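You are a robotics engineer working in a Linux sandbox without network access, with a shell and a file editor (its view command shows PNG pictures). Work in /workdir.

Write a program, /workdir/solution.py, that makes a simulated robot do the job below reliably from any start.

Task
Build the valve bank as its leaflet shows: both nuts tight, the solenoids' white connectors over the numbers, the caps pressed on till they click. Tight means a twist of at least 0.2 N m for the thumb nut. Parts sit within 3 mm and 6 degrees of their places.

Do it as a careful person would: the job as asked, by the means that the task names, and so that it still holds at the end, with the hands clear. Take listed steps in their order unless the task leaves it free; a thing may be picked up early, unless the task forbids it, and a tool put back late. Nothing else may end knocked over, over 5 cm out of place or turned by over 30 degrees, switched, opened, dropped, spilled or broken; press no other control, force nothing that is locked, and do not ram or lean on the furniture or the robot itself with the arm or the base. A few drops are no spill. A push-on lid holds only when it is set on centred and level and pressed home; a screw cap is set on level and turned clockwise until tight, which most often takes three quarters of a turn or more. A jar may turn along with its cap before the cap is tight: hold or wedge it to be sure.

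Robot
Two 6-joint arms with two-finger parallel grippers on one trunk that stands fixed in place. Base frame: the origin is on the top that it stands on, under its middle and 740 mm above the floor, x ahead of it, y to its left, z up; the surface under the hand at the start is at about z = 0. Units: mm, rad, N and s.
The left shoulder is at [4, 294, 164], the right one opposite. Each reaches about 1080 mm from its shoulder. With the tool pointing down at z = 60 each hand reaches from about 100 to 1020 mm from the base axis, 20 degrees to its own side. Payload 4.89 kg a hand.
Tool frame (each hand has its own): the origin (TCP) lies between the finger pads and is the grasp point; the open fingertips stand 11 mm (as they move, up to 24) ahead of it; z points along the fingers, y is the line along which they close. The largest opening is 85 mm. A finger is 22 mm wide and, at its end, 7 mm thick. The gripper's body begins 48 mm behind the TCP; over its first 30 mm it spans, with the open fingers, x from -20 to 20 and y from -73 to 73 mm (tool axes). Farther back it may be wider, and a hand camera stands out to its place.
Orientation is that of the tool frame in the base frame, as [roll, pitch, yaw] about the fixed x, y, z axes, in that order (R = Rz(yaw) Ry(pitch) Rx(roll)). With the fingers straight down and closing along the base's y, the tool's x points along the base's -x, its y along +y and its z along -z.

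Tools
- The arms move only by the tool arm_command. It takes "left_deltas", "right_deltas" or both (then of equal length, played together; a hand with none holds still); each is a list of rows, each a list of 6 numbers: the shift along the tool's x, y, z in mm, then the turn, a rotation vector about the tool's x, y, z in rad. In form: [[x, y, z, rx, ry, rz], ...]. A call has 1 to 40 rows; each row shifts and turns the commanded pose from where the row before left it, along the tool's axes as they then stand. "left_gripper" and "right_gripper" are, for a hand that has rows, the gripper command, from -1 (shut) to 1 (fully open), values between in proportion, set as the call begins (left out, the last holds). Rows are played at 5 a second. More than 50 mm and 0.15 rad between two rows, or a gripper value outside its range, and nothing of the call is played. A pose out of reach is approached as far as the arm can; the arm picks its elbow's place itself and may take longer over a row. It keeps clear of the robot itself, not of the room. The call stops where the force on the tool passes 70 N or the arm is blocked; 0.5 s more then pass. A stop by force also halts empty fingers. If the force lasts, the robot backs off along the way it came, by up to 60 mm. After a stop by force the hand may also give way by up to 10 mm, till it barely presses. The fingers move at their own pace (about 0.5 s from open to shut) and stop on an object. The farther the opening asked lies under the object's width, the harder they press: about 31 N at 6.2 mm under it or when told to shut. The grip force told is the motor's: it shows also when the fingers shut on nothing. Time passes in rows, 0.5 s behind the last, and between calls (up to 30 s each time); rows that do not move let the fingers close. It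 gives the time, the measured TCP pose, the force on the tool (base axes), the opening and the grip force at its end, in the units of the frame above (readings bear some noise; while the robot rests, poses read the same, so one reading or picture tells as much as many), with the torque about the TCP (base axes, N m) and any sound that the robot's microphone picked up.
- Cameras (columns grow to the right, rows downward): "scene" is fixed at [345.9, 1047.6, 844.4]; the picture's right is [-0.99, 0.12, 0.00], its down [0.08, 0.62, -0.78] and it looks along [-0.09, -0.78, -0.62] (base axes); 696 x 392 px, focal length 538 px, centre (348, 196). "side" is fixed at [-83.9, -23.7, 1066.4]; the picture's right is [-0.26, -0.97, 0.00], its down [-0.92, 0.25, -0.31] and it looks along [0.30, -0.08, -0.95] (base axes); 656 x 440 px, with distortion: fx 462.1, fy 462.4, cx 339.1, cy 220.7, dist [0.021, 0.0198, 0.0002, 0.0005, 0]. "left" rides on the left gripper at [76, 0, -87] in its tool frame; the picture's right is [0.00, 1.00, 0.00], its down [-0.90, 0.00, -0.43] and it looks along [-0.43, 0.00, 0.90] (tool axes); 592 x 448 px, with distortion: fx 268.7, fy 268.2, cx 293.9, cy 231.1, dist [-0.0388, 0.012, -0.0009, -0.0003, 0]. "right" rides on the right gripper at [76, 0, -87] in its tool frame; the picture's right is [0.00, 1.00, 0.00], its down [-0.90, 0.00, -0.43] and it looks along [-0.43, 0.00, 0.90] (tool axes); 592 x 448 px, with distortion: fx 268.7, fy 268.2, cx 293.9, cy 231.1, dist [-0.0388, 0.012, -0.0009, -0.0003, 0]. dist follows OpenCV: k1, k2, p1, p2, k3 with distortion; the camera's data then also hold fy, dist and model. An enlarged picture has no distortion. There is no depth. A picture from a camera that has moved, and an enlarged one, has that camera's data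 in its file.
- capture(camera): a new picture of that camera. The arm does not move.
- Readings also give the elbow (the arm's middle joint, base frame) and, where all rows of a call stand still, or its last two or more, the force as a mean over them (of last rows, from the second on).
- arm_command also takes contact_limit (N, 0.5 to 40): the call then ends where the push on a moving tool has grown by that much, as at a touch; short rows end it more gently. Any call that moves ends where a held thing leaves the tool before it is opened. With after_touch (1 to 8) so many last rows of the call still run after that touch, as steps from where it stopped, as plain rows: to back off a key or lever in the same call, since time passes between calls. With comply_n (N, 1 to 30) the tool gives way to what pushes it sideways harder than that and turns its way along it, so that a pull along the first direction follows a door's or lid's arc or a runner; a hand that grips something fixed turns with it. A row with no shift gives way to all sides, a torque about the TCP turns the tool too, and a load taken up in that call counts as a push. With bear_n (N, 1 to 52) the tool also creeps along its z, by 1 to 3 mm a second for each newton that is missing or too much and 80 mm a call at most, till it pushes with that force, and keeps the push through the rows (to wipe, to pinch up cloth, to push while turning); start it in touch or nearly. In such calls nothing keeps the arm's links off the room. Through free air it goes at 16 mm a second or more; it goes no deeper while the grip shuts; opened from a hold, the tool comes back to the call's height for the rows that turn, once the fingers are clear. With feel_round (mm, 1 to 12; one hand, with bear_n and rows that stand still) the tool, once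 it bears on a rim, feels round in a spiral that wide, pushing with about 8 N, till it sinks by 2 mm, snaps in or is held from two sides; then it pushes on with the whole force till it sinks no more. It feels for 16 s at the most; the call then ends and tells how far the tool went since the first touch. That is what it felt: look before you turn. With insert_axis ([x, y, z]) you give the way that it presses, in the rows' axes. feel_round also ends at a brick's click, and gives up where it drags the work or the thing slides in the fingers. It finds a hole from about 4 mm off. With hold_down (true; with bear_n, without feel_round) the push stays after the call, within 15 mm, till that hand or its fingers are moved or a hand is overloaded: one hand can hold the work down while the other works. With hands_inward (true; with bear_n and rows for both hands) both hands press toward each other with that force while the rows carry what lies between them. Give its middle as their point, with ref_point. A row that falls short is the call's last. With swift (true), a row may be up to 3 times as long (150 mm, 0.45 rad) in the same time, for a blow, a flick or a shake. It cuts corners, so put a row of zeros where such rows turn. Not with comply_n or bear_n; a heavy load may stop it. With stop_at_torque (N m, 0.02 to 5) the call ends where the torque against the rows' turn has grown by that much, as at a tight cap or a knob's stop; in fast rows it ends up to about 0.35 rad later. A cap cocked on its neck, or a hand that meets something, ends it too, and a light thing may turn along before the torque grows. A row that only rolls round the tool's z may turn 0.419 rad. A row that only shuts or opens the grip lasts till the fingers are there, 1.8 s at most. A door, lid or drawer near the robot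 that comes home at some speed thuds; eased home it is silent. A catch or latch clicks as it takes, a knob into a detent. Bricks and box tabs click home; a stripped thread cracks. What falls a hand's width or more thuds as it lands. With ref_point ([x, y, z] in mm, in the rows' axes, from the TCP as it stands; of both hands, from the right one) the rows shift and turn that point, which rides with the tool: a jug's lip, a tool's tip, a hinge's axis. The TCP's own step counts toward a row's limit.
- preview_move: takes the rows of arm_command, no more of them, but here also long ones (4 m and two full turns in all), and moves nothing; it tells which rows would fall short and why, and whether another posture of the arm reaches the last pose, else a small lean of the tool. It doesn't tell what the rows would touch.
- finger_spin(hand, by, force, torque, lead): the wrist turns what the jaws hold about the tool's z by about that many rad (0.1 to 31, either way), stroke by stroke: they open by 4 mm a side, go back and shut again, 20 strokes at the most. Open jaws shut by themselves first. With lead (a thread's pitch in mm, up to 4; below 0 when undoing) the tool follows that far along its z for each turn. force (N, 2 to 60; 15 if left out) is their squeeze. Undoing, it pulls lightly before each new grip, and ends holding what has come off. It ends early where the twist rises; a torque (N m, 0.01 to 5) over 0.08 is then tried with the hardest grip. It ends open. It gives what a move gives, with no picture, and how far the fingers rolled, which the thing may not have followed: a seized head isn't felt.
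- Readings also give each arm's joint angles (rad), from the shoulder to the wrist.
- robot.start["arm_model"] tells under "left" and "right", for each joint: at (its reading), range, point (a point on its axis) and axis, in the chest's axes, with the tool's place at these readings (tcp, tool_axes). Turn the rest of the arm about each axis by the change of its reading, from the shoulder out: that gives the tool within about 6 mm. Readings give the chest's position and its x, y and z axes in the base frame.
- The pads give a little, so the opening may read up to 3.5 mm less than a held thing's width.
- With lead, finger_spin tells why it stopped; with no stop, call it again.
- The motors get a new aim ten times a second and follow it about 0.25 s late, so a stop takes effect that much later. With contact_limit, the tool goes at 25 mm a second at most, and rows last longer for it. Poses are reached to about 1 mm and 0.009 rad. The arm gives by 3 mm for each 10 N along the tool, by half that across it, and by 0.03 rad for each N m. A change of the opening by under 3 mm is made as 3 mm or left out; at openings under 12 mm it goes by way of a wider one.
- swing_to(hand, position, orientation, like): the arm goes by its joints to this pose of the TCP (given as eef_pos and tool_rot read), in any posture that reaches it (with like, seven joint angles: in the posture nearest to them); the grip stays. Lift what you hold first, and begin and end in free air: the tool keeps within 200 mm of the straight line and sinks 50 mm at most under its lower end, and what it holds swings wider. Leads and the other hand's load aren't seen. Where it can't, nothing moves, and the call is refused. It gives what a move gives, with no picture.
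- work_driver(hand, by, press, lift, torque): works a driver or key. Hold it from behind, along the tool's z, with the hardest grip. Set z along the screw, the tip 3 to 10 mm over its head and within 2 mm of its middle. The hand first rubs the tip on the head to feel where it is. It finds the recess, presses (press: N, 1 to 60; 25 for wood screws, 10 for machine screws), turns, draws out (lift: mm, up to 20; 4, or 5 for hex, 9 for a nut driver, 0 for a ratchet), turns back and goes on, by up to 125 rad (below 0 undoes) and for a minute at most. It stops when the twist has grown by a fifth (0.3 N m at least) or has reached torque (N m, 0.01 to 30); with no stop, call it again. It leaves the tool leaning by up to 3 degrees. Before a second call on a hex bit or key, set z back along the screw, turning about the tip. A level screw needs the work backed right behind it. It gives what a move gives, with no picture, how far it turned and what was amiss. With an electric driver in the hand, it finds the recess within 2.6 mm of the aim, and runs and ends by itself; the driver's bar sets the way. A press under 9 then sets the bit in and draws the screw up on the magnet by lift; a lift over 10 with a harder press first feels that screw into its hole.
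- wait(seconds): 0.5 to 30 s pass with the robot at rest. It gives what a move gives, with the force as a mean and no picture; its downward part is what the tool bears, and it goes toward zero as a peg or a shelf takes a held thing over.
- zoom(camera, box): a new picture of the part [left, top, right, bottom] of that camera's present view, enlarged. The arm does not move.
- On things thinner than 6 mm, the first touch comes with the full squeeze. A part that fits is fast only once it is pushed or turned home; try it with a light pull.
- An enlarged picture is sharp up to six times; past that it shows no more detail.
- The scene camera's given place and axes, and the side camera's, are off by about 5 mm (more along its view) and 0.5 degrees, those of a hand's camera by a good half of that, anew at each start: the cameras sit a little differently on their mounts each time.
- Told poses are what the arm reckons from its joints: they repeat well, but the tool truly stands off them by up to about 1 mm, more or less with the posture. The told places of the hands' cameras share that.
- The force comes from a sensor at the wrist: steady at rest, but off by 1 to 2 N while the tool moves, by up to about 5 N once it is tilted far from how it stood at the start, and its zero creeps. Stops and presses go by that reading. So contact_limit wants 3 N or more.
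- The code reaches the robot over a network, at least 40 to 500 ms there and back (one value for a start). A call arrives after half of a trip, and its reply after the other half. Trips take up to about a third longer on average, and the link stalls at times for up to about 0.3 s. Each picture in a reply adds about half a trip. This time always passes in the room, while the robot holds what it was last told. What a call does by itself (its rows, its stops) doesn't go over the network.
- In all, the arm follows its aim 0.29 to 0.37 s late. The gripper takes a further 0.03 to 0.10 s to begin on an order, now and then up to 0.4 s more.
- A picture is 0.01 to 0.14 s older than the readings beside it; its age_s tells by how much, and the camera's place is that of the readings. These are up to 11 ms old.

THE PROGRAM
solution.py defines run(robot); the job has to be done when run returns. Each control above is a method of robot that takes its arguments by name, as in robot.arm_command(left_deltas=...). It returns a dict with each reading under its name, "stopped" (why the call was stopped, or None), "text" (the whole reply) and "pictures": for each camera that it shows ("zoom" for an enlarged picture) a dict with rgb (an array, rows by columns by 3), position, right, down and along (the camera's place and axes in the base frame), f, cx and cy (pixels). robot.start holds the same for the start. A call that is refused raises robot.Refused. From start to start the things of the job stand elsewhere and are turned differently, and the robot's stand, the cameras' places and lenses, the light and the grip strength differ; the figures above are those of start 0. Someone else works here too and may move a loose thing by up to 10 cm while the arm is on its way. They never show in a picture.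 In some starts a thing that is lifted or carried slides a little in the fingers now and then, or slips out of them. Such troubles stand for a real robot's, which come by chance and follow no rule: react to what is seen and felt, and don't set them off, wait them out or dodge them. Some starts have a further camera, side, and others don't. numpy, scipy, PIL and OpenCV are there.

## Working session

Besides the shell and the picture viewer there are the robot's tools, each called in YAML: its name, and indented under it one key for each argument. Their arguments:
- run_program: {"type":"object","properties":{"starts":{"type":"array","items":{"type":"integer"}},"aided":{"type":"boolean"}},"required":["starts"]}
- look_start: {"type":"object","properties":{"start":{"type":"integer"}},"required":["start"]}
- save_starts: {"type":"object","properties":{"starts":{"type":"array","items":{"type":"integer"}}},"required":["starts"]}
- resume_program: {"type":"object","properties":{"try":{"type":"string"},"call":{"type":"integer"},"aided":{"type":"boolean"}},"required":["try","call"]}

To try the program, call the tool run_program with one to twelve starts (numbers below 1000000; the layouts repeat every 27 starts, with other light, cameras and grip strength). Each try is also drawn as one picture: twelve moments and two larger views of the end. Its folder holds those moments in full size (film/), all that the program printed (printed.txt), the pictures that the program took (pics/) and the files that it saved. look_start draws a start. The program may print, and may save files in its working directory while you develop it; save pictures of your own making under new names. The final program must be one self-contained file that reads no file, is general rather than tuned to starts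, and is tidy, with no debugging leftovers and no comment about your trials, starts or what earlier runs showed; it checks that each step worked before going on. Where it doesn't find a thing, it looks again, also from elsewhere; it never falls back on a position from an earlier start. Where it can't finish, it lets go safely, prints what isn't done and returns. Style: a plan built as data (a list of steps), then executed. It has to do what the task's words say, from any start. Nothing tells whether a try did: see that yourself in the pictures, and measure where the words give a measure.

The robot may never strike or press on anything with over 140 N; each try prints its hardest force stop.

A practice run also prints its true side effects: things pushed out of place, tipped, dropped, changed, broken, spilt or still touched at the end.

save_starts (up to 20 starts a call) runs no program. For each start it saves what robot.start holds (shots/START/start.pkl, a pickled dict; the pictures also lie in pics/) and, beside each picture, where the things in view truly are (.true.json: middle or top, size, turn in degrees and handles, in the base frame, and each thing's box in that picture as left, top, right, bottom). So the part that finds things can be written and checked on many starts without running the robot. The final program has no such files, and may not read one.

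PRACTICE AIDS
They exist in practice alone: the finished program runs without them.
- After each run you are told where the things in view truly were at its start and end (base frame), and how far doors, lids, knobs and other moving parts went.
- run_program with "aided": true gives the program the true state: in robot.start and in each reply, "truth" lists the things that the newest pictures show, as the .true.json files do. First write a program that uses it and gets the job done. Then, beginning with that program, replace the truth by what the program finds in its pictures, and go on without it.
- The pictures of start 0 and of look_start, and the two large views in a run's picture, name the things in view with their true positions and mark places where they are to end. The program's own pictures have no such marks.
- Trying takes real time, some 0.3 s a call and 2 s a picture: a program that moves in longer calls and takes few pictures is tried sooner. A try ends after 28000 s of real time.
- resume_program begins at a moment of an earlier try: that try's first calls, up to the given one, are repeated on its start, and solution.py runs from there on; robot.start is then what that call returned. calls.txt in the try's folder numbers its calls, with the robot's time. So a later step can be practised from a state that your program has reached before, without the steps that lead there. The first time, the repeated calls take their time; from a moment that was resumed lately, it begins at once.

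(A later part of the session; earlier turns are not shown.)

```bash
cd /workdir; cat dev/final.py; cat src/a_base.py src/b_shapes.py
```

```text
import glob, re, py_compile
s = ''.join(open(p).read() for p in sorted(glob.glob('/workdir/src/*.py')))
s = ''.join(l for l in s.splitlines(True) if not l.strip().startswith('debug('))
assert 'debug' not in s
open('/workdir/solution.py', 'w').write(s); py_compile.compile('/workdir/solution.py', doraise=True); print('final built', s.count('\n'), 'lines')
"""Builds the valve bank of the leaflet with a two-armed robot.

The program surveys the bench with the hand cameras, reads the solenoids' order off
the leaflet, writes the job down as a list of steps and carries them out. Poses are
4x4 matrices in the base frame; units are mm, rad and N.
"""
import copy
import itertools
from collections import namedtuple
from contextlib import contextmanager
from dataclasses import dataclass
from functools import cached_property, partial
from operator import attrgetter, itemgetter

import cv2
import numpy as np
from scipy.spatial.transform import Rotation

PI = np.pi
UP = np.array([0.0, 0.0, 1.0])


class Trouble(Exception):
    """A move or a check went wrong; the step may be tried again."""


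class NoRoute(Trouble):
    """A pose cannot be got to; nothing has moved."""


class Impasse(Trouble):
    """No way on is in sight, so that many more attempts are of no use."""


# ---------------------------------------------------------------- poses

def shift(x=0.0, y=0.0, z=0.0):
    pose = np.eye(4)
    pose[:3, 3] = x, y, z
    return pose


def turn(x=0.0, y=0.0, z=0.0):
    pose = np.eye(4)
    pose[:3, :3] = cv2.Rodrigues(np.array([x, y, z], float))[0]
    return pose


def twist(step):
    """The pose of a shift followed by a rotation vector."""
    return shift(*step[:3]) @ turn(*step[3:])


def untwist(pose):
    return np.r_[pose[:3, 3], Rotation.from_matrix(pose[:3, :3]).as_rotvec()]


def inverse(pose):
    back = np.eye(4)
    back[:3, :3] = pose[:3, :3].T
    back[:3, 3] = -pose[:3, :3].T @ pose[:3, 3]
    return back


def apply(pose, points):
    return np.asarray(points, float) @ pose[:3, :3].T + pose[:3, 3]


def heading(pose):
    return np.arctan2(pose[1, 0], pose[0, 0])


def wrap(angle):
    return (angle + PI) % (2 * PI) - PI


def norm(vectors):
    return np.linalg.norm(vectors, axis=-1)


def apart(first, second):
    """How far two poses lie apart, in mm; a turn counts as it moves a point 50 mm out."""
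    return norm(untwist(inverse(first) @ second) * [1, 1, 1, 50, 50, 50])


def hand_pose(position, yaw=0.0, lean=0.0):
    """Fingers down, the camera looking toward `yaw`; `lean` raises them that way."""
    return shift(*position) @ turn(z=yaw) @ turn(y=PI - lean)


# ---------------------------------------------------------------- shapes

Box = namedtuple('Box', 'low high colour')
Rod = namedtuple('Rod', 'radius bottom top colour x y', defaults=(0.0, 0.0))
Circle = namedtuple('Circle', 'radius z x y', defaults=(0.0, 0.0))


def box(length, width, bottom, top, colour, x=0.0, y=0.0):
    return Box(np.array([x - length / 2, y - width / 2, bottom]),
               np.array([x + length / 2, y + width / 2, top]), colour)


def ring(radius, z, x, y, count):
    """Points on a level circle, and its tangents there."""
    angle = np.arange(count) * 2 * PI / count
    c, s = np.cos(angle), np.sin(angle)
    return np.c_[x + radius * c, y + radius * s, np.full(count, z)], np.c_[-s, c, 0 * c]


def line(start, end, spacing):
    """Points on a straight edge, its corners left out, and its direction there."""
    start, end = np.asarray(start, float), np.asarray(end, float)
    length = norm(end - start)
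    count = max(2, int(length / spacing))
    share = (np.arange(count)[:, None] + 1) / (count + 1)
    return start + share * (end - start), np.tile((end - start) / length, (count, 1))


def hull_points(solid):
    if isinstance(solid, Box):
        return np.array(list(itertools.product(*zip(solid.low, solid.high))))
    return np.vstack([ring(solid.radius, z, solid.x, solid.y, 16)[0]
                      for z in (solid.bottom, solid.top)])


def blocks(solid, points, eye):
    """Which of the points the solid hides from the eye."""
    skin = 0.25
    way = eye - points
    way = np.where(np.abs(way) < 1e-9, 1e-9, way)
    if isinstance(solid, Box):
        a, b = (solid.low + skin - points) / way, (solid.high - skin - points) / way
        enter, leave = np.minimum(a, b).max(1), np.maximum(a, b).min(1)
    else:
        a = (solid.bottom + skin - points[:, 2]) / way[:, 2]
        b = (solid.top - skin - points[:, 2]) / way[:, 2]
        out, flat = points[:, :2] - [solid.x, solid.y], way[:, :2]
        square = (flat ** 2).sum(1)
        middle = -(out * flat).sum(1) / square
        spread = middle ** 2 - ((out ** 2).sum(1) - (solid.radius - skin) ** 2) / square
        half = np.where(spread > 0, np.sqrt(np.abs(spread)), -1.0)
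        enter = np.maximum(np.minimum(a, b), middle - half)
        leave = np.minimum(np.maximum(a, b), middle + half)
    return (enter < leave) & (leave > 0) & (enter < 1)


def solid_gap(solid, points):
    """How far the points lie outside the solid; below zero inside it."""
    if isinstance(solid, Box):
        over = np.maximum(solid.low - points, points - solid.high)
    else:
        z = points[..., 2]
        over = np.stack([norm(points[..., :2] - [solid.x, solid.y]) - solid.radius,
                         np.maximum(solid.bottom - z, z - solid.top)], -1)
    return norm(np.maximum(over, 0)) + np.minimum(over.max(-1), 0)


class Shape:
    """Boxes and upright rods in a frame of their own. Circles are further edges, as of holes."""

    def __init__(self, solids, circles=(), spacing=2.0):
        self.solids, self.circles, self.spacing = list(solids), list(circles), spacing
        self.hulls = [hull_points(solid) for solid in self.solids]
        self.corners = np.vstack(self.hulls)
        self.middle = (self.corners.min(0) + self.corners.max(0)) / 2
        self.radius = norm(self.corners - self.middle).max()

    @cached_property
    def creases(self):
        pieces = [self._circle(circle.radius, circle.z, circle) for circle in self.circles]
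        for solid, corners in zip(self.solids, self.hulls):
            if isinstance(solid, Rod):
                pieces += [self._circle(solid.radius, z, solid) for z in (solid.bottom, solid.top)]
            else:
                pieces += [line(a, b, self.spacing) for a, b in itertools.combinations(corners, 2)
                           if (a != b).sum() == 1]
        return pieces

    @cached_property
    def skin(self):
        """Points all over its outside."""
        edges = [points[::6] for points, _ in self.creases[len(self.circles):]]
        return np.vstack([self.corners[::1 + len(self.corners) // 40], *edges])

    def _circle(self, radius, z, where):
        return ring(radius, z, where.x, where.y, int(max(24, 2 * PI * radius / self.spacing)))

    def bottom(self, pose):
        return (self.corners @ pose[2, :3]).min() + pose[2, 3]

    def moved(self, pose, values):
        """A pose, shifted and turned along the base's axes; a turn leaves its bottom as high as it was."""
        middle = shift(*apply(pose, self.middle))
        turned = middle @ turn(*values[3:]) @ inverse(middle) @ pose
        return shift(*values[:2], values[2] + self.bottom(pose) - self.bottom(turned)) @ turned

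    def gap(self, points):
        return np.min([solid_gap(solid, points) for solid in self.solids], axis=0)

    def hides(self, points, eye):
        return np.any([blocks(solid, points, eye) for solid in self.solids], axis=0)

    def far_to_near(self, eye):
        """The solids' numbers, in an order in which later ones hide earlier ones."""
        low = np.array([hull.min(0) for hull in self.hulls])
        high = np.array([hull.max(0) for hull in self.hulls])
        before = (((low[:, None] >= high) & (eye > high)) | ((high[:, None] <= low) & (eye < low))).any(2)
        return np.argsort(before.sum(1) - before.sum(0))

    def edges(self, eye):
        """The creases and outlines that are seen from the eye: points and tangents."""
        pieces = list(self.creases)
        for rod in self.solids:
            if isinstance(rod, Rod):
                out = eye[:2] - [rod.x, rod.y]
                if norm(out) > rod.radius * 1.5:
                    for sign in (-1, 1):
                        angle = np.arctan2(out[1], out[0]) + sign * np.arccos(rod.radius / norm(out))
                        x, y = rod.x + rod.radius * np.cos(angle), rod.y + rod.radius * np.sin(angle)
                        pieces.append(line([x, y, rod.bottom], [x, y, rod.top], self.spacing))
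        points, tangents = (np.vstack(part) for part in zip(*pieces))
        seen = ~self.hides(points, eye)
        return points[seen], tangents[seen]
```

```bash
cd /workdir; cat src/c_view.py src/d_kin.py src/e_room.py
```

```text
# ---------------------------------------------------------------- pictures

class View:
    """A picture with its camera. `mount` is the camera's true pose in its `told` one."""

    def __init__(self, picture, told, mount):
        self.rgb = np.ascontiguousarray(picture['rgb'][..., :3])
        self.told, self.pose = told, told @ mount
        self.focal = np.array([picture['f'], picture.get('fy', picture['f'])], float)
        self.centre = np.array([picture['cx'], picture['cy']], float) - 0.5
        self.lens = np.array(picture.get('dist', np.zeros(5)), float)
        self.size = np.array(self.rgb.shape[1::-1])
        self.smooth = cv2.GaussianBlur(self.rgb.astype(np.float32), (0, 0), 0.8)
        self.screens = []

    @cached_property
    def grain(self):
        """The slope that noise alone gives the picture, as `nearest_edges` measures it."""
        root = np.sqrt(self.smooth + 8)
        return np.median(norm(root[:, 2:] - root[:, :-2]))

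    @property
    def eye(self):
        return self.pose[:3, 3]

    def pixels(self, points):
        """Where points of the camera's frame show; far outside if they are not ahead."""
        ahead = points[..., 2] > 5
        depth = np.where(ahead, points[..., 2], 1.0)
        x, y = points[..., 0] / depth, points[..., 1] / depth
        k1, k2, p1, p2, k3 = self.lens
        r2 = x * x + y * y
        gain = 1 + r2 * (k1 + r2 * (k2 + r2 * k3))
        bent = np.stack([x * gain + 2 * p1 * x * y + p2 * (r2 + 2 * x * x),
                         y * gain + p1 * (r2 + 2 * y * y) + 2 * p2 * x * y], -1)
        return np.where((ahead & (r2 < 4))[..., None], bent * self.focal + self.centre, -1e4)

    def project(self, points):
        return self.pixels(apply(inverse(self.pose), points))

    def inside(self, pixels, border=2):
        return ((pixels >= border) & (pixels < self.size - 1 - border)).all(-1)

    def screened(self, points):
        """Which points lie behind the things that are known to stand in the way."""
        hidden = np.zeros(len(points), bool)
        for shape, pose in self.screens:
            back = inverse(pose)
            hidden |= shape.hides(apply(back, points), apply(back, self.eye))
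        return hidden

    def on_level(self, pixel, z):
        """Where the ray through a pixel meets the level plane at height z."""
        flat = (np.asarray(pixel, float) - self.centre) / self.focal
        flat = cv2.undistortPoints(flat.reshape(1, 1, 2), np.eye(3), self.lens).ravel()
        ray = self.pose[:3, :3] @ np.r_[flat, 1.0]
        return self.eye + ray * (z - self.eye[2]) / min(ray[2], -1e-6)

    def slant(self, points):
        """How far from straight down (rad) the camera sees points."""
        return np.arctan2(norm(points[..., :2] - self.eye[:2]), self.eye[2] - points[..., 2])

    def scale(self, point):
        """Pixels to the mm at a point."""
        return self.focal[0] / max(apply(inverse(self.pose), point)[2], 5.0)

    def sample(self, pixels, image=None):
        pixels = pixels.astype(np.float32)
        return cv2.remap(self.smooth if image is None else image, pixels[..., 0], pixels[..., 1],
                         cv2.INTER_LINEAR, borderMode=cv2.BORDER_REPLICATE)


def outline(view, shape, placed):
    """The visible edges of a shape at `placed` (camera frame): points, pixels, normals."""
    points, tangents = shape.edges(inverse(placed)[:3, 3])
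    pixels = view.pixels(apply(placed, points))
    along = view.pixels(apply(placed, points + 0.1 * tangents)) - pixels
    keep = view.inside(pixels) & ~view.screened(apply(view.pose @ placed, points))
    normals = along[:, ::-1] * [1, -1] / (norm(along)[:, None] + 1e-9)
    return points[keep], pixels[keep], normals[keep]


def nearest_edges(view, pixels, normals, reach):
    """How far along its normal each pixel has an edge of the picture, and how strong."""
    count = int(np.ceil(reach)) + 2
    steps = np.arange(-count, count + 1.0)
    across = pixels[:, None] + steps[None, :, None] * normals[:, None]
    along = normals[:, None, ::-1] * [1.5, -1.5]
    profile = np.sqrt(sum(view.sample(across + k * along) for k in (-1, 0, 1)) / 3 + 8)
    slope = norm(profile[:, 2:] - profile[:, :-2])
    before, here, after = slope[:, :-2], slope[:, 1:-1], slope[:, 2:]
    steps = steps[2:-2]
    merit = np.where((here >= before) & (here > after), np.sqrt(here), 0)
    merit = merit * np.exp(-(steps / reach) ** 2)
    best = np.arange(len(pixels)), merit.argmax(1)
    bend = np.minimum(before[best] - 2 * here[best] + after[best], -1e-6)
    fine = np.clip(0.5 * (before[best] - after[best]) / bend, -0.5, 0.5)
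    return steps[best[1]] + fine, np.where(merit[best] > 0, here[best], 0)


Fit = namedtuple('Fit', 'values support count')
EDGE_CONTRAST = 0.3
FINE_REACHES = (3, 2, 1.5, 1, 0.7, 0.7)


def fit_edges(views, shape, place, spreads, reaches):
    """Fits a shape's edges to pictures.

    `place(values, view)` gives the shape's pose in a view's camera frame. The values begin
    at zero and are expected within `spreads`. Edges are sought within each of `reaches`
    (mm) in turn. The support is the share of the visible edges that the pictures show.
    """
    spreads = np.asarray(spreads, float)
    values, support, count = np.zeros(len(spreads)), 0.0, 0
    for reach in reaches:
        slopes, gaps, strengths, tolerances = [], [], [], []
        for view in views:
            placed = place(values, view)
            points, pixels, normals = outline(view, shape, placed)
            if len(points) < 8:
                continue
            scale = view.focal[0] / apply(placed, points)[:, 2].mean()
            span = max(reach * scale, 2.0)
            gap, strength = nearest_edges(view, pixels, normals, span)
            nudged = [view.pixels(apply(place(values + nudge, view), points))
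                      for nudge in np.diag(spreads * 1e-3)]
            slopes.append(np.stack([((n - pixels) * normals).sum(1) * 1e3 for n in nudged], 1))
            gaps.append(gap)
            strengths.append(strength)
            tolerances.append(np.full(len(gap), span / 4))
        if not gaps:
            return Fit(values, 0.0, 0)
        slope, gap, strength, tolerance = map(np.concatenate, (slopes, gaps, strengths, tolerances))
        trust = np.clip(strength / EDGE_CONTRAST - 0.7, 0, 2) / tolerance ** 2 / 8
        step = np.zeros(len(spreads))
        for _ in range(6):
            weight = trust / (1 + ((gap - slope @ step) / tolerance) ** 2)
            step = np.linalg.solve(slope.T * weight @ slope + np.eye(len(step)),
                                   slope.T @ (weight * gap) - values / spreads)
        values = values + step * spreads
        close = np.abs(gap - slope @ step) < 2 * tolerance
        support, count = np.mean(close & (strength > EDGE_CONTRAST)), len(gap)
    return Fit(values, support, count)


def refine(views, shape, pose, spreads, reaches):
    """Fits a shape that is near a pose. `spreads` are for the values of `Shape.moved`."""
    fit = fit_edges(views, shape, lambda values, view: inverse(view.pose) @ shape.moved(pose, values),
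                    np.maximum(spreads, 1e-4), reaches)
    return shape.moved(pose, fit.values), fit

# ---------------------------------------------------------------- the robot's build

SIDES = {'left': 1, 'right': -1}
SHOULDER_HEIGHT, SHOULDER_OFFSET, ELBOW_OFFSET, WRIST_OFFSET = 164.0, 138.0, 131.0, 127.0
UPPER_ARM, FOREARM, WRIST_LINK, HAND_LENGTH = 425.0, 392.0, 100.0, 242.0
JOINT_LOW = np.array([-2.9, -1.6, 0.15, -1.1, 0.3, -3.0])
JOINT_HIGH = np.array([2.9, 1.9, 2.82, 4.7, 2.84, 3.0])
FULL_OPENING = 85.0


def arm_foot(side):
    return np.array([60.0, 420.0 * side, 0.0])


def tip_ahead(opening):
    """How far the fingertips stand ahead of the TCP: they swing on links."""
    link = 57.15
    return 24.3 - link + np.sqrt(link ** 2 - (opening / 2 - 6) ** 2)


def forward(side, joints):
    """For rows of joint angles: the tool's poses, and the links as (start, end, radius)."""
    q = np.atleast_2d(joints).T[..., None]
    out = np.hstack([np.cos(q[0]), -side * np.sin(q[0]), 0 * q[0]])
    inner = side * np.cross(out, UP)
    foot = arm_foot(side) + 0 * out
    shoulder = foot + SHOULDER_HEIGHT * UP + SHOULDER_OFFSET * inner
    upper = np.sin(q[1]) * out + np.cos(q[1]) * UP
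    elbow = shoulder + UPPER_ARM * upper - ELBOW_OFFSET * inner
    wrist = elbow + FOREARM * (np.sin(q[1] + q[2]) * out + np.cos(q[1] + q[2]) * UP)
    pitch = q[1] + q[2] - q[3]
    link = np.cos(pitch) * out - np.sin(pitch) * UP
    knee = wrist + WRIST_OFFSET * inner
    centre = knee + WRIST_LINK * link
    z = np.cos(q[4]) * inner - np.sin(q[4]) * (np.sin(pitch) * out + np.cos(pitch) * UP)
    x = side * np.sin(q[5]) * np.cross(z, link) - np.cos(q[5]) * link
    poses = np.tile(np.eye(4), (len(out), 1, 1))
    poses[:, :3] = np.stack([x, np.cross(z, x), z, centre + HAND_LENGTH * z], -1)
    links = [(foot, foot + 183 * UP, 60), (shoulder - 100 * inner, shoulder + 20 * inner, 60),
             (shoulder, shoulder + 400 * upper, 50), (elbow + 20 * inner, elbow + 140 * inner, 55),
             (elbow, wrist, 38), (wrist - 20 * inner, knee, 40),
             (knee - 10 * link, centre + 10 * link, 40), (centre - 20 * z, centre + 105 * z, 40)]
    return poses, links


def solve_joints(side, pose):
    """The joint angles for a tool pose, elbow up; None where there are none."""
    z = pose[:3, 2]
    centre = pose[:3, 3] - HAND_LENGTH * z - arm_foot(side)
    offset = SHOULDER_OFFSET - ELBOW_OFFSET + WRIST_OFFSET
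    distance = norm(centre[:2])
    if distance < offset + 20:
        return None
    bearing = np.arctan2(centre[1], centre[0]) + side * np.arcsin(offset / distance)
    out = np.array([np.cos(bearing), np.sin(bearing), 0.0])
    inner = side * np.array([out[1], -out[0], 0.0])
    pitch = np.arctan2(-z @ out, -z[2])
    reach = centre @ out - WRIST_LINK * np.cos(pitch)
    rise = centre[2] - SHOULDER_HEIGHT + WRIST_LINK * np.sin(pitch)
    cosine = (reach ** 2 + rise ** 2 - UPPER_ARM ** 2 - FOREARM ** 2) / (2 * UPPER_ARM * FOREARM)
    if abs(cosine) > 1:
        return None
    elbow = np.arccos(cosine)
    lift = np.arctan2(reach, rise) - np.arctan2(FOREARM * np.sin(elbow), UPPER_ARM + FOREARM * cosine)
    link = np.cos(pitch) * out - np.sin(pitch) * UP
    roll = np.arctan2(side * pose[:3, 0] @ np.cross(z, link), -pose[:3, 0] @ link)
    joints = np.array([wrap(-side * bearing), lift, elbow, lift + elbow - pitch,
                       np.arccos(np.clip(inner @ z, -1, 1)), roll])
    return joints if ((JOINT_LOW < joints) & (joints < JOINT_HIGH)).all() else None


def finger_balls(opening):
    """Balls (x, y, z, radius) that cover the fingers and their links, in the tool's frame."""
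    tip, half = tip_ahead(opening), opening / 2
    knuckle = np.array([0, half + 19, tip - 51, 13])
    crank = np.array([0, 51 + opening / 10, -62 - opening / 4, 13])
    one = [[x, half + 4, tip - 4, 4.5] for x in (-7, 0, 7)]
    one += [[x, half + 6, tip - back, 6.5] for x in (-5, 5) for back in (12, 22, 32)]
    one += [[x, half + 6, tip - 45, 10] for x in (-5, 5)]
    one += [knuckle + share * (crank - knuckle) for share in (0, 1 / 3, 2 / 3, 1)]
    return np.vstack([one, np.array(one) * [1, -1, 1, 1]])


HAND_BALLS = np.array(
    [[0, y, z, 21] for y in (-17, 17) for z in (-68, -88)]
    + [[*point, 14] for point in ring(25, -112, 0, 0, 8)[0]]
    + [[-44, y, z, 14] for y in (-6, 6) for z in (-93, -109)]
    + [[81, 0, -98, 20], [55, 0, -114, 9]], float)


# ---------------------------------------------------------------- clearance and routes

MAST_POLE = (np.array([[0.0, 0.0, 106.0]]), np.array([[-165.0, 0.0, 850.0]]), 20)
MAST_FOOT = Shape([Rod(55, 0, 40, 'grey'), Rod(45, 40, 90, 'grey'), box(185, 50, 90, 106, 'grey', x=-17.5)])
PLINTHS = [(arm_foot(side) + [30 * UP], arm_foot(side) + [40 * UP], 76) for side in SIDES.values()]
PARKED = np.array([1.5, 0.0, 0.38, 0.38, PI / 2, 0.0])
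# The distances (mm) that the robot's controller keeps between its own links.
OWN_MARGINS, OTHER_POST_MARGIN, OTHER_ARM_MARGIN, PLINTH_MARGIN = (42, 30, 43), 21, 40, 34
POLE_MARGINS = {'upper arm': 40, 'forearm': 30, 'wrist': 13, 'hand': 10, 'fingers': 10, 'load': 0}
ELBOW_BULGE = 24.0
JOINT_MARGINS = np.array([0.02, 0.02, 0.18, 0.02, 0.02, 0.02])


def capsule_gap(points, capsule):
    start, end, radius = capsule
    start, span = start[:, None], (end - start)[:, None]
    share = np.clip(((points - start) * span).sum(-1) / (span * span).sum(-1), 0, 1)
    return norm(points - start - share[..., None] * span) - radius


def capsule_balls(capsules):
    centres, radii = [], []
    for start, end, radius in capsules:
        share = np.linspace(0, 1, int(norm(end[0] - start[0]) / 30) + 2)
        centres.append(start[:, None] + share[None, :, None] * (end - start)[:, None])
        radii.append(np.full(len(share), radius))
    return np.hstack(centres), np.concatenate(radii)


def riding_balls(poses, balls):
    return balls[:, :3] @ poses[:, :3, :3].transpose(0, 2, 1) + poses[:, None, :3, 3], balls[:, 3]


def arm_capsules(side, joints):
    """An arm at rest as capsules, the last one round its whole hand."""
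    poses, links = forward(side, joints)
    tool, along = poses[:, :3, 3], poses[:, :3, 2]
    return links + [(tool - 100 * along, tool - 60 * along, 100)]


def rod_between(start, end, radius):
    """A capsule as a shape with its pose."""
    length = norm(end - start)
    cuts = np.linspace(-0.6 * radius, length + 0.6 * radius, int(length / 80) + 2)
    pose = shift(*start)
    pose[:3, :3] = Rotation.align_vectors([end - start], [UP])[0].as_matrix()
    return Shape([Rod(radius, a, b, 'grey') for a, b in zip(cuts, cuts[1:])]), pose


def arm_screens(side, joints):
    """What of an arm may stand between a camera and the bench."""
    return [rod_between(start[0], end[0], radius + 10) for start, end, radius in forward(side, joints)[1]]


def shape_gap(centres, shape, pose):
    """The distance of points from a shape; infinite for those that are far from it."""
    gap = np.full(centres.shape[:-1], np.inf)
    near = norm(centres - apply(pose, shape.middle)) < shape.radius + 120
    if near.any():
        gap[near] = shape.gap(apply(inverse(pose), centres[near]))
    return gap


@dataclass
class Room:
    """What one arm has to keep clear of, with its fingers at `opening` and holding `load`."""
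    side: int
    other: np.ndarray
    things: list
    bounds: np.ndarray
    opening: float
    load: np.ndarray = None
    floor: float = 0.0
    finger_margin: float = 1.5
    body_margin: float = 7.0
    slack: float = 0.0

    def gaps(self, joints):
        """The room (mm) left beyond each margin: a row for each pair that might meet."""
        joints = np.asarray(joints)
        poses, links = forward(self.side, joints)
        groups = {'upper arm': capsule_balls(links[1:3]), 'forearm': capsule_balls(links[3:5]),
                  'wrist': capsule_balls(links[5:]), 'hand': riding_balls(poses, HAND_BALLS),
                  'fingers': riding_balls(poses, finger_balls(self.opening))}
        if self.load is not None:
            groups['load'] = riding_balls(poses, np.c_[self.load, np.zeros(len(self.load))])
        post, *others = arm_capsules(-self.side, self.other)
        gaps = list(50 * np.minimum(joints - JOINT_LOW - JOINT_MARGINS, JOINT_HIGH - joints - 0.02).T)
        for name, (centres, radii) in groups.items():
            guards = [(post, OTHER_POST_MARGIN), (MAST_POLE, POLE_MARGINS[name])]
            guards += [(capsule, OTHER_ARM_MARGIN) for capsule in others]
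            if 'arm' not in name:
                guards += [*zip(links, OWN_MARGINS), *((plinth, PLINTH_MARGIN) for plinth in PLINTHS)]
            fine = name in ('fingers', 'load')
            margin = self.finger_margin if fine else self.body_margin + ELBOW_BULGE * (name == 'forearm')
            each = [capsule_gap(centres, capsule) - (self.body_margin if name == 'load' else kept)
                    for capsule, kept in guards]
            each += [shape_gap(centres, *thing) - margin
                     for thing in self.things + [(MAST_FOOT, np.eye(4))]]
            for axis in (0, 1):
                each += [centres[..., axis] - self.bounds[0, axis] - margin,
                         self.bounds[1, axis] - centres[..., axis] - margin]
            each.append(centres[..., 2] - (self.floor if fine else margin))
            gaps.append((np.array(each) - radii).min(-1))
        return np.vstack(gaps)

    def crowding(self, poses):
        """For each tool pose how near it comes to things; infinite if too near or out of reach."""
        solved = [solve_joints(self.side, pose) for pose in poses]
        reached = np.array([joints is not None for joints in solved], bool)
        costs = np.full(len(solved), np.inf)
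        if reached.any():
            gaps = self.gaps([joints for joints in solved if joints is not None])
            costs[reached] = np.where(gaps < -self.slack, np.inf, np.exp(-np.abs(gaps) / 8)).sum(0)
        return costs

    def routes(self, start, goal):
        """Yields clear routes, each a list of joint angles, the plainest first.

        A gap that is too small at an end of the route may stay as small on the way.
        """
        least = np.minimum(self.gaps([start, goal]).min(1, keepdims=True) - 2, 0)

        def is_clear(a, b):
            path = np.linspace(a, b, int(np.abs(b - a).max() / 0.03) + 2)
            return all((self.gaps(part) >= least).all() for part in (path[::6], path))

        def raised(joints, height):
            return solve_joints(self.side, shift(z=height) @ forward(self.side, joints)[0][0])

        def detours():
            yield []
            for height in (30, 80, 160, 280):
                yield [raised((start + goal) / 2, height)]
                yield [raised(start, height), raised(goal, height)]
            chance = np.random.default_rng(0)
            for attempt in range(400):
                vias = np.linspace(start, goal, 3 + attempt % 2)[1:-1]
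                stray = chance.normal(size=vias.shape) * [0.4, 0.4, 0.5, 0, 0, 0.6]
                stray[:, 3] = stray[:, 1] + stray[:, 2]
                yield list(np.clip(vias + stray * min(0.4 + attempt / 60, 1.5), JOINT_LOW, JOINT_HIGH))

        for vias in detours():
            route = [start, *vias, goal]
            if all(via is not None for via in vias) and all(map(is_clear, route, route[1:])):
                yield route
```

```bash
cd /workdir; cat src/f_arm.py src/g_things.py
```

```text
# ---------------------------------------------------------------- one arm

ROW_SHIFT, ROW_TURN, ROWS_A_SECOND, ROWS_A_CALL = 49.0, 0.148, 5, 40
GIVE = 0.3  # mm that the arm yields along the tool for each N
CAMERA_IN_TOOL = shift(76, 0, -87) @ turn(y=-0.4445) @ turn(z=PI / 2)


def rows_through(poses):
    return np.array([untwist(inverse(a) @ b) for a, b in zip(poses, poses[1:])])


def hand_shape(opening):
    """Boxes round the gripper, in the tool's frame: what it hides from its camera."""
    tip, half = tip_ahead(opening), opening / 2
    solids = [box(46, 150, -110, -54, 'grey')]
    for side in (-1, 1):
        solids += [box(24, 11, tip - 40, tip + 1, 'grey', y=side * (half + 4.5)),
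                   box(24, 18, tip - 46, tip - 16, 'grey', y=side * (half + 9)),
                   box(40, 60, -50, tip - 36, 'grey', y=side * (half + 28))]
    return Shape(solids, spacing=100)


class Arm:
    """One arm with its gripper and camera. `aim` follows the commanded pose."""

    def __init__(self, robot, name):
        self.robot, self.name, self.side = robot, name, SIDES[name]
        self.readings = robot.start
        self.aim = self.pose
        self.mount = np.eye(4)
        self.heard = []
        self.camera = self.look()

    def reading(self, key):
        return self.readings[f'{self.name}_{key}']

    @property
    def pose(self):
        pose = shift(*self.reading('eef_pos'))
        pose[:3, :3] = Rotation.from_euler('xyz', self.reading('tool_rot')).as_matrix()
        return pose

    @property
    def joints(self):
        return np.delete(self.reading('joint angles'), 2)

    @property
    def opening(self):
        return self.reading('width')

    @property
    def push(self):
        """The force with which something below bears against the tool."""
        return self.reading('wrist_force')[2]

    @property
    def torque(self):
        """The torque with which something resists a clockwise turn of the upright tool."""
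        return self.reading('ft_torque')[2]

    def play(self, rows, opening=None, **options):
        """Plays rows; returns why they were stopped, or None."""
        options[f'{self.name}_deltas'] = np.asarray(rows, float).tolist()
        if opening is not None:
            options[f'{self.name}_gripper'] = float(np.clip(2 * opening / FULL_OPENING - 1, -1, 1))
        self.readings = self.robot.arm_command(**options)
        self.heard.append(str(self.readings.get('heard')))
        for row in rows:
            self.aim = self.aim @ twist(row)
        off = untwist(inverse(self.aim) @ self.pose)
        if self.readings['stopped'] or norm(off[:3]) > 2.5 or norm(off[3:]) > 0.025:
            self.aim = self.pose
        return self.readings['stopped']

    def follow(self, rows, goal, opening=None, **options):
        """Plays rows that lead to a goal, and checks that the tool arrives.

        Returns whether it touched something before that, as a `contact_limit` allows it to.
        """
        for first in range(0, len(rows), ROWS_A_CALL):
            stopped = self.play(rows[first:first + ROWS_A_CALL], opening, **options)
            if stopped and 'as much as was asked' in stopped:
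                return True
            if stopped:
                raise Trouble(f'the {self.name} arm was stopped: {stopped}')
        off = untwist(inverse(goal) @ self.pose)
        if norm(off[:3]) > 7 or norm(off[3:]) > 0.05:
            raise Trouble(f'the {self.name} arm fell {norm(off[:3]):.0f} mm short')
        return False

    def rows_to(self, goal, speed):
        step = untwist(inverse(self.aim) @ goal)
        longest = min(speed / ROWS_A_SECOND, ROW_SHIFT)
        count = int(max(norm(step[:3]) / longest, norm(step[3:]) / ROW_TURN)) + 1
        return rows_through([self.aim @ twist(step * k / count) for k in range(count + 1)])

    def glide(self, goal, speed=200, opening=None):
        """Goes straight to a pose through free air."""
        self.follow(self.rows_to(goal, speed), goal, opening)

    def probe(self, goal, force, speed=25):
        """Goes straight toward a pose, gently; returns whether it met something."""
        return self.follow(self.rows_to(goal, speed), goal, contact_limit=force)

    def settle(self, goal, within=0.35, turn_within=0.012, tries=4):
        """Takes out what is left between the measured pose and the goal, across and in turn."""
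        for _ in range(tries):
            off = untwist(inverse(self.pose) @ goal)
            if norm(off[:2]) < within and abs(off[5]) < turn_within:
                return
            self.glide(self.aim @ twist(0.6 * off))

    def bear(self, force, **options):
        """Pushes along the fingers with a force and eases off; returns the pose that it got to."""
        stopped = self.play(np.zeros((5, 6)), bear_n=force, **options)
        pose, give = self.pose, GIVE * max(self.push, 0)
        if stopped and 'feel_round' not in options:
            raise Trouble(f'the {self.name} arm was stopped: {stopped}')
        if give > 1.5:
            self.play([[0, 0, 1 - give, 0, 0, 0]])
        self.aim = self.pose
        return pose @ shift(z=give / 10)

    def withdraw(self, distance, speed=100):
        """Draws back along the fingers, out of touch."""
        stopped = self.play(self.rows_to(self.aim @ shift(z=-distance), speed))
        self.aim = self.pose
        if stopped:
            raise Trouble(f'the {self.name} arm was stopped: {stopped}')

    def grip(self, opening):
        self.play([np.zeros(6)], opening)

    def accepts(self, poses):
        """Whether the robot's own check lets the tool pass through these poses."""
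        chosen = np.unique(np.linspace(0, len(poses) - 1, ROWS_A_CALL).round().astype(int))
        rows = rows_through([self.aim] + [poses[index] for index in chosen])
        try:
            reply = self.robot.preview_move(**{f'{self.name}_deltas': rows.tolist()})
        except self.robot.Refused:
            return True
        return 'fall short' not in reply['text']

    def poses_between(self, start, goal):
        """Tool poses a row apart, on the way on which all joints turn evenly."""
        for count in itertools.count(1):
            poses = forward(self.side, np.linspace(start, goal, count + 1))[0]
            rows = rows_through(poses)
            if norm(rows[:, :3]).max() < ROW_SHIFT - 5 and norm(rows[:, 3:]).max() < ROW_TURN - 0.015:
                return list(poses[1:])

    def travel(self, goal, room, opening=None):
        """Goes to a pose by a route that is clear in the room."""
        joints = solve_joints(self.side, goal)
        if joints is None:
            raise NoRoute(f'a pose is out of the {self.name} arm\'s reach')
        for route in itertools.islice(room.routes(self.joints, joints), 4):
            legs = [self.poses_between(a, b) for a, b in zip(route, route[1:])]
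            if self.accepts(sum(legs, [])):
                for poses in legs:
                    rows = np.vstack([self.rows_to(poses[0], np.inf), *rows_through(poses)])
                    self.follow(rows, poses[-1], opening)
                return
        raise NoRoute(f'the {self.name} arm finds no clear route')

    def own_screens(self, pose, opening):
        joints = solve_joints(self.side, pose)
        return [(hand_shape(opening), pose)] + ([] if joints is None else arm_screens(self.side, joints)[:5])

    def view_from(self, pose):
        """The camera as it would stand with the open hand at a pose."""
        view = copy.copy(self.camera)
        view.pose = pose @ CAMERA_IN_TOOL @ self.mount
        view.screens = self.own_screens(pose, FULL_OPENING)
        return view

    def look(self, points=None):
        """A picture of the hand's camera; enlarged round the points, if any are given."""
        if points is None:
            picture = self.robot.capture(camera=self.name)['pictures'][self.name]
        else:
            pixels, size = self.view_from(self.pose).project(points), self.camera.size
            low, high = pixels.min(0), pixels.max(0)
            half = size / 2 * np.clip(((high - low) / size).max(), 1 / 6, 1)
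            middle = np.clip((low + high) / 2, half, size - half)
            part = np.r_[middle - half, middle + half].round().astype(int).tolist()
            picture = self.robot.zoom(camera=self.name, box=part)['pictures']['zoom']
        view = View(picture, self.pose @ CAMERA_IN_TOOL, self.mount)
        view.screens = self.own_screens(self.pose, self.opening)
        return view


# ---------------------------------------------------------------- the things of the job

STATIONS, STUDS = (-52.0, 0.0, 52.0), (-100.0, 100.0)
DECK, BAR_TOP, STUD_TOP, STEM_TOP = 45.0, 57.7, 66.0, 99.0

# The manifold's x runs from station 1 to station 3; its numbers and ports are on its -y side.
MANIFOLD = Shape([box(290, 90, 0, 6, 'black'), box(236, 56, 6, DECK, 'steel')],
                 [Circle(10.4, DECK - 1, x) for x in STATIONS], spacing=4)
FITTINGS = Shape([box(22, 15, 14, 30, 'brass', x=129), box(18, 18, 12, 30, 'steel', x=-127)]
                 + [box(17, 14, 12, 29, 'blue', x, -35) for x in STATIONS]
                 + [Rod(4, DECK, STUD_TOP, 'steel', x) for x in STUDS])

# The leaflet's x runs along its foot, its y up the sheet. Two of its pictures are landmarks:
# the cap, and the bank from above, onto which ABOVE_PANEL maps the manifold's frame.
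LEAFLET_SLOPE = shift(z=6) @ turn(x=PI / 3)
ABOVE_PANEL = shift(150.5, 64) @ np.diag([0.314, 0.314, 0, 1])
LEAFLET = Shape([box(420, 300, -3, 0, 'white', y=150), box(91, 28, 0, 0.3, 'black', 150.5, 64),
                 box(21, 24, 0, 0.3, 'yellow', -14.5, 124.5)], spacing=5)
LEAFLET_STAND = Shape([box(426, 304, -200, 1, 'any', y=150)])
CARTON_HEIGHT, CARTON_DEPTH = 135.0, 260.0


# A pinch closes along the y of its frame; the less it costs, the better it holds.
Pinch = namedtuple('Pinch', 'frame width cost')
ALONG_X, ALONG_Z = turn(z=PI / 2), turn(x=PI / 2)
ROUND = 24


def stands(pose):
    """Whether a thing's own z points straight up."""
    return pose[2, 2] > 0.9999


@dataclass(eq=False)
class Kind:
    """A kind of loose thing.

    `attitudes` are the ways it can rest, the proper one first. `spins` is how often it looks
    alike in one turn about its z. `pinches` are where the fingers may take it. A kind with a
    `mouth` looks alike from both ends, but for a circle of that radius on its underside.
    """
    name: str
    shape: Shape
    colour: str
    count: int
    attitudes: list
    spins: int
    pinches: tuple = ()
    mouth: float = None

    def resting(self, attitude):
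        """The pose in which it rests so on the origin."""
        middle = apply(attitude, self.shape.middle)
        return shift(-middle[0], -middle[1], -apply(attitude, self.shape.corners)[:, 2].min()) @ attitude

    def plain(self, pose):
        """A pose as `identify` would give it: a round thing's spin about its own axis is left out."""
        if self.spins != ROUND:
            return pose
        axis = pose[:3, 2]
        yaw = np.arctan2(axis[1], axis[0]) if abs(axis[2]) < 0.9999 else 0.0
        return shift(*pose[:3, 3]) @ turn(z=yaw) @ turn(y=np.arccos(np.clip(axis[2], -1, 1)))

    def turned_over(self, pose, toward):
        """A pose turned end for end, resting as low, and with the same outline seen from a direction."""
        bulk = max(self.shape.hulls, key=lambda hull: np.ptp(hull, axis=0).prod())
        over = self.plain(pose @ shift(z=2 * bulk[:, 2].mean()) @ turn(y=PI))
        return shift(*toward / toward[2] * (self.shape.bottom(pose) - self.shape.bottom(over))) @ over

    def alike(self, pose):
        """The poses, turned about the upright, that cannot be told from this one."""
        spins = self.spins if abs(pose[2, 2]) > 0.9999 else 1
        return [pose @ turn(z=2 * PI * k / spins) for k in range(spins)]


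@dataclass(eq=False)
class Part:
    """A loose thing; `merit` is how well it was recognised."""
    kind: Kind
    pose: np.ndarray
    merit: float = 1.0

    @property
    def middle(self):
        return apply(self.pose, self.kind.shape.middle)

    @property
    def corners(self):
        return apply(self.pose, self.kind.shape.corners)

    @property
    def thing(self):
        return self.kind.shape, self.pose

    @property
    def frame(self):
        """Points that frame it in a picture, with some room round it."""
        return np.vstack([self.corners + 6 * way for way in np.r_[np.eye(3), -np.eye(3)]])

    def refit(self, view, across, up=0.0):
        """Its pose as a close picture shows it, expected within so many mm; and the fit."""
        spin = 0.06 * (len(self.kind.alike(self.pose)) < ROUND)
        return refine([view], self.kind.shape, self.pose, (across, across, up, 0, 0, spin), FINE_REACHES)


UPRIGHT, UPENDED, LYING = np.eye(4), turn(y=PI), turn(y=PI / 2)
REST_HEIGHT = 14.0
CARTRIDGE = Kind('cartridge', Shape([Rod(10, 0, 23, 'brass'), Rod(14, 23, 27, 'brass'),
                                     Rod(6, 27, 66.5, 'steel'), Rod(4, 66.5, 75.7, 'steel')],
                                    [Circle(10, 5.4), Circle(2.6, 77)]),
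                 'brass', 3, [UPRIGHT, turn(y=1.765), turn(y=1.4), LYING], ROUND,
                 (Pinch(shift(z=35.5), 12, 0), Pinch(shift(z=43), 12, 1.5), Pinch(shift(z=54), 12, 4),
                  Pinch(shift(z=25), 28, 5), Pinch(shift(z=38.5) @ ALONG_Z, 77, 5)))
BAR = Kind('clamp bar', Shape([box(232, 36, 0, 8, 'blue')], [Circle(6.4, 8, x) for x in STATIONS]
                              + [Circle(4.2, 8, x) for x in STUDS], spacing=3),
           'blue', 1, [UPRIGHT], 2, tuple(Pinch(shift(x, 0, 4), 36, abs(x) / 8) for x in (0, 26, -26, 52, -52)))
NUT = Kind('thumb nut', Shape([Rod(8, 0, 6.4, 'brass'), Rod(12.4, 6.4, 17, 'brass'), Rod(11.7, 17, 18, 'brass')],
                              [Circle(4.25, 18), Circle(5.1, 0)]),
           'brass', 2, [UPRIGHT, turn(y=0.925), LYING, UPENDED], ROUND,
           (Pinch(shift(z=12), 25, 0), Pinch(shift(z=9) @ ALONG_Z, 18, 1)), mouth=5.1)
CAP = Kind('cap', Shape([Rod(9.5, 0, 15, 'yellow')], [Circle(4.2, 0)]),
           'yellow', 3, [UPRIGHT, LYING, UPENDED], ROUND,
           (Pinch(shift(z=8.5), 19, 0), Pinch(shift(z=8) @ ALONG_Z, 16, 1)), mouth=4.2)
SOLENOIDS = [Kind(f'{colour} solenoid',
                  Shape([box(30, 34, 0, 32, colour), box(20, 12, 6, 25, 'white', y=-23)],
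                        [Circle(6.5, 32), Circle(6.5, 0)]),
                  colour, 1, [UPRIGHT, LYING, turn(x=-PI / 2), turn(x=PI / 2)], 1,
                  (Pinch(shift(0, -6, 16), 46, 1.5), Pinch(shift(z=16) @ ALONG_Z, 32, 1),
                   *(Pinch(shift(0, y, 16) @ ALONG_X, 30, abs(y) / 4) for y in (0, 11, -11))), mouth=7.7)
             for colour in ('red', 'black', 'green')]
RACK = Kind('rack', Shape([box(170, 48, 0, 20, 'tan')], spacing=4), 'tan', 1, [UPRIGHT], 2)
BAR_REST = Kind('bar rest', Shape([box(12, 60, 0, REST_HEIGHT, 'tan', x) for x in (-75, 75)]
                                  + [box(138, 16, 0, 7, 'tan')], spacing=4), 'tan', 1, [UPRIGHT], 2)
PARTS = [BAR, CARTRIDGE, NUT, CAP, *SOLENOIDS]
KINDS = [BAR, RACK, BAR_REST, *PARTS[1:]]
```

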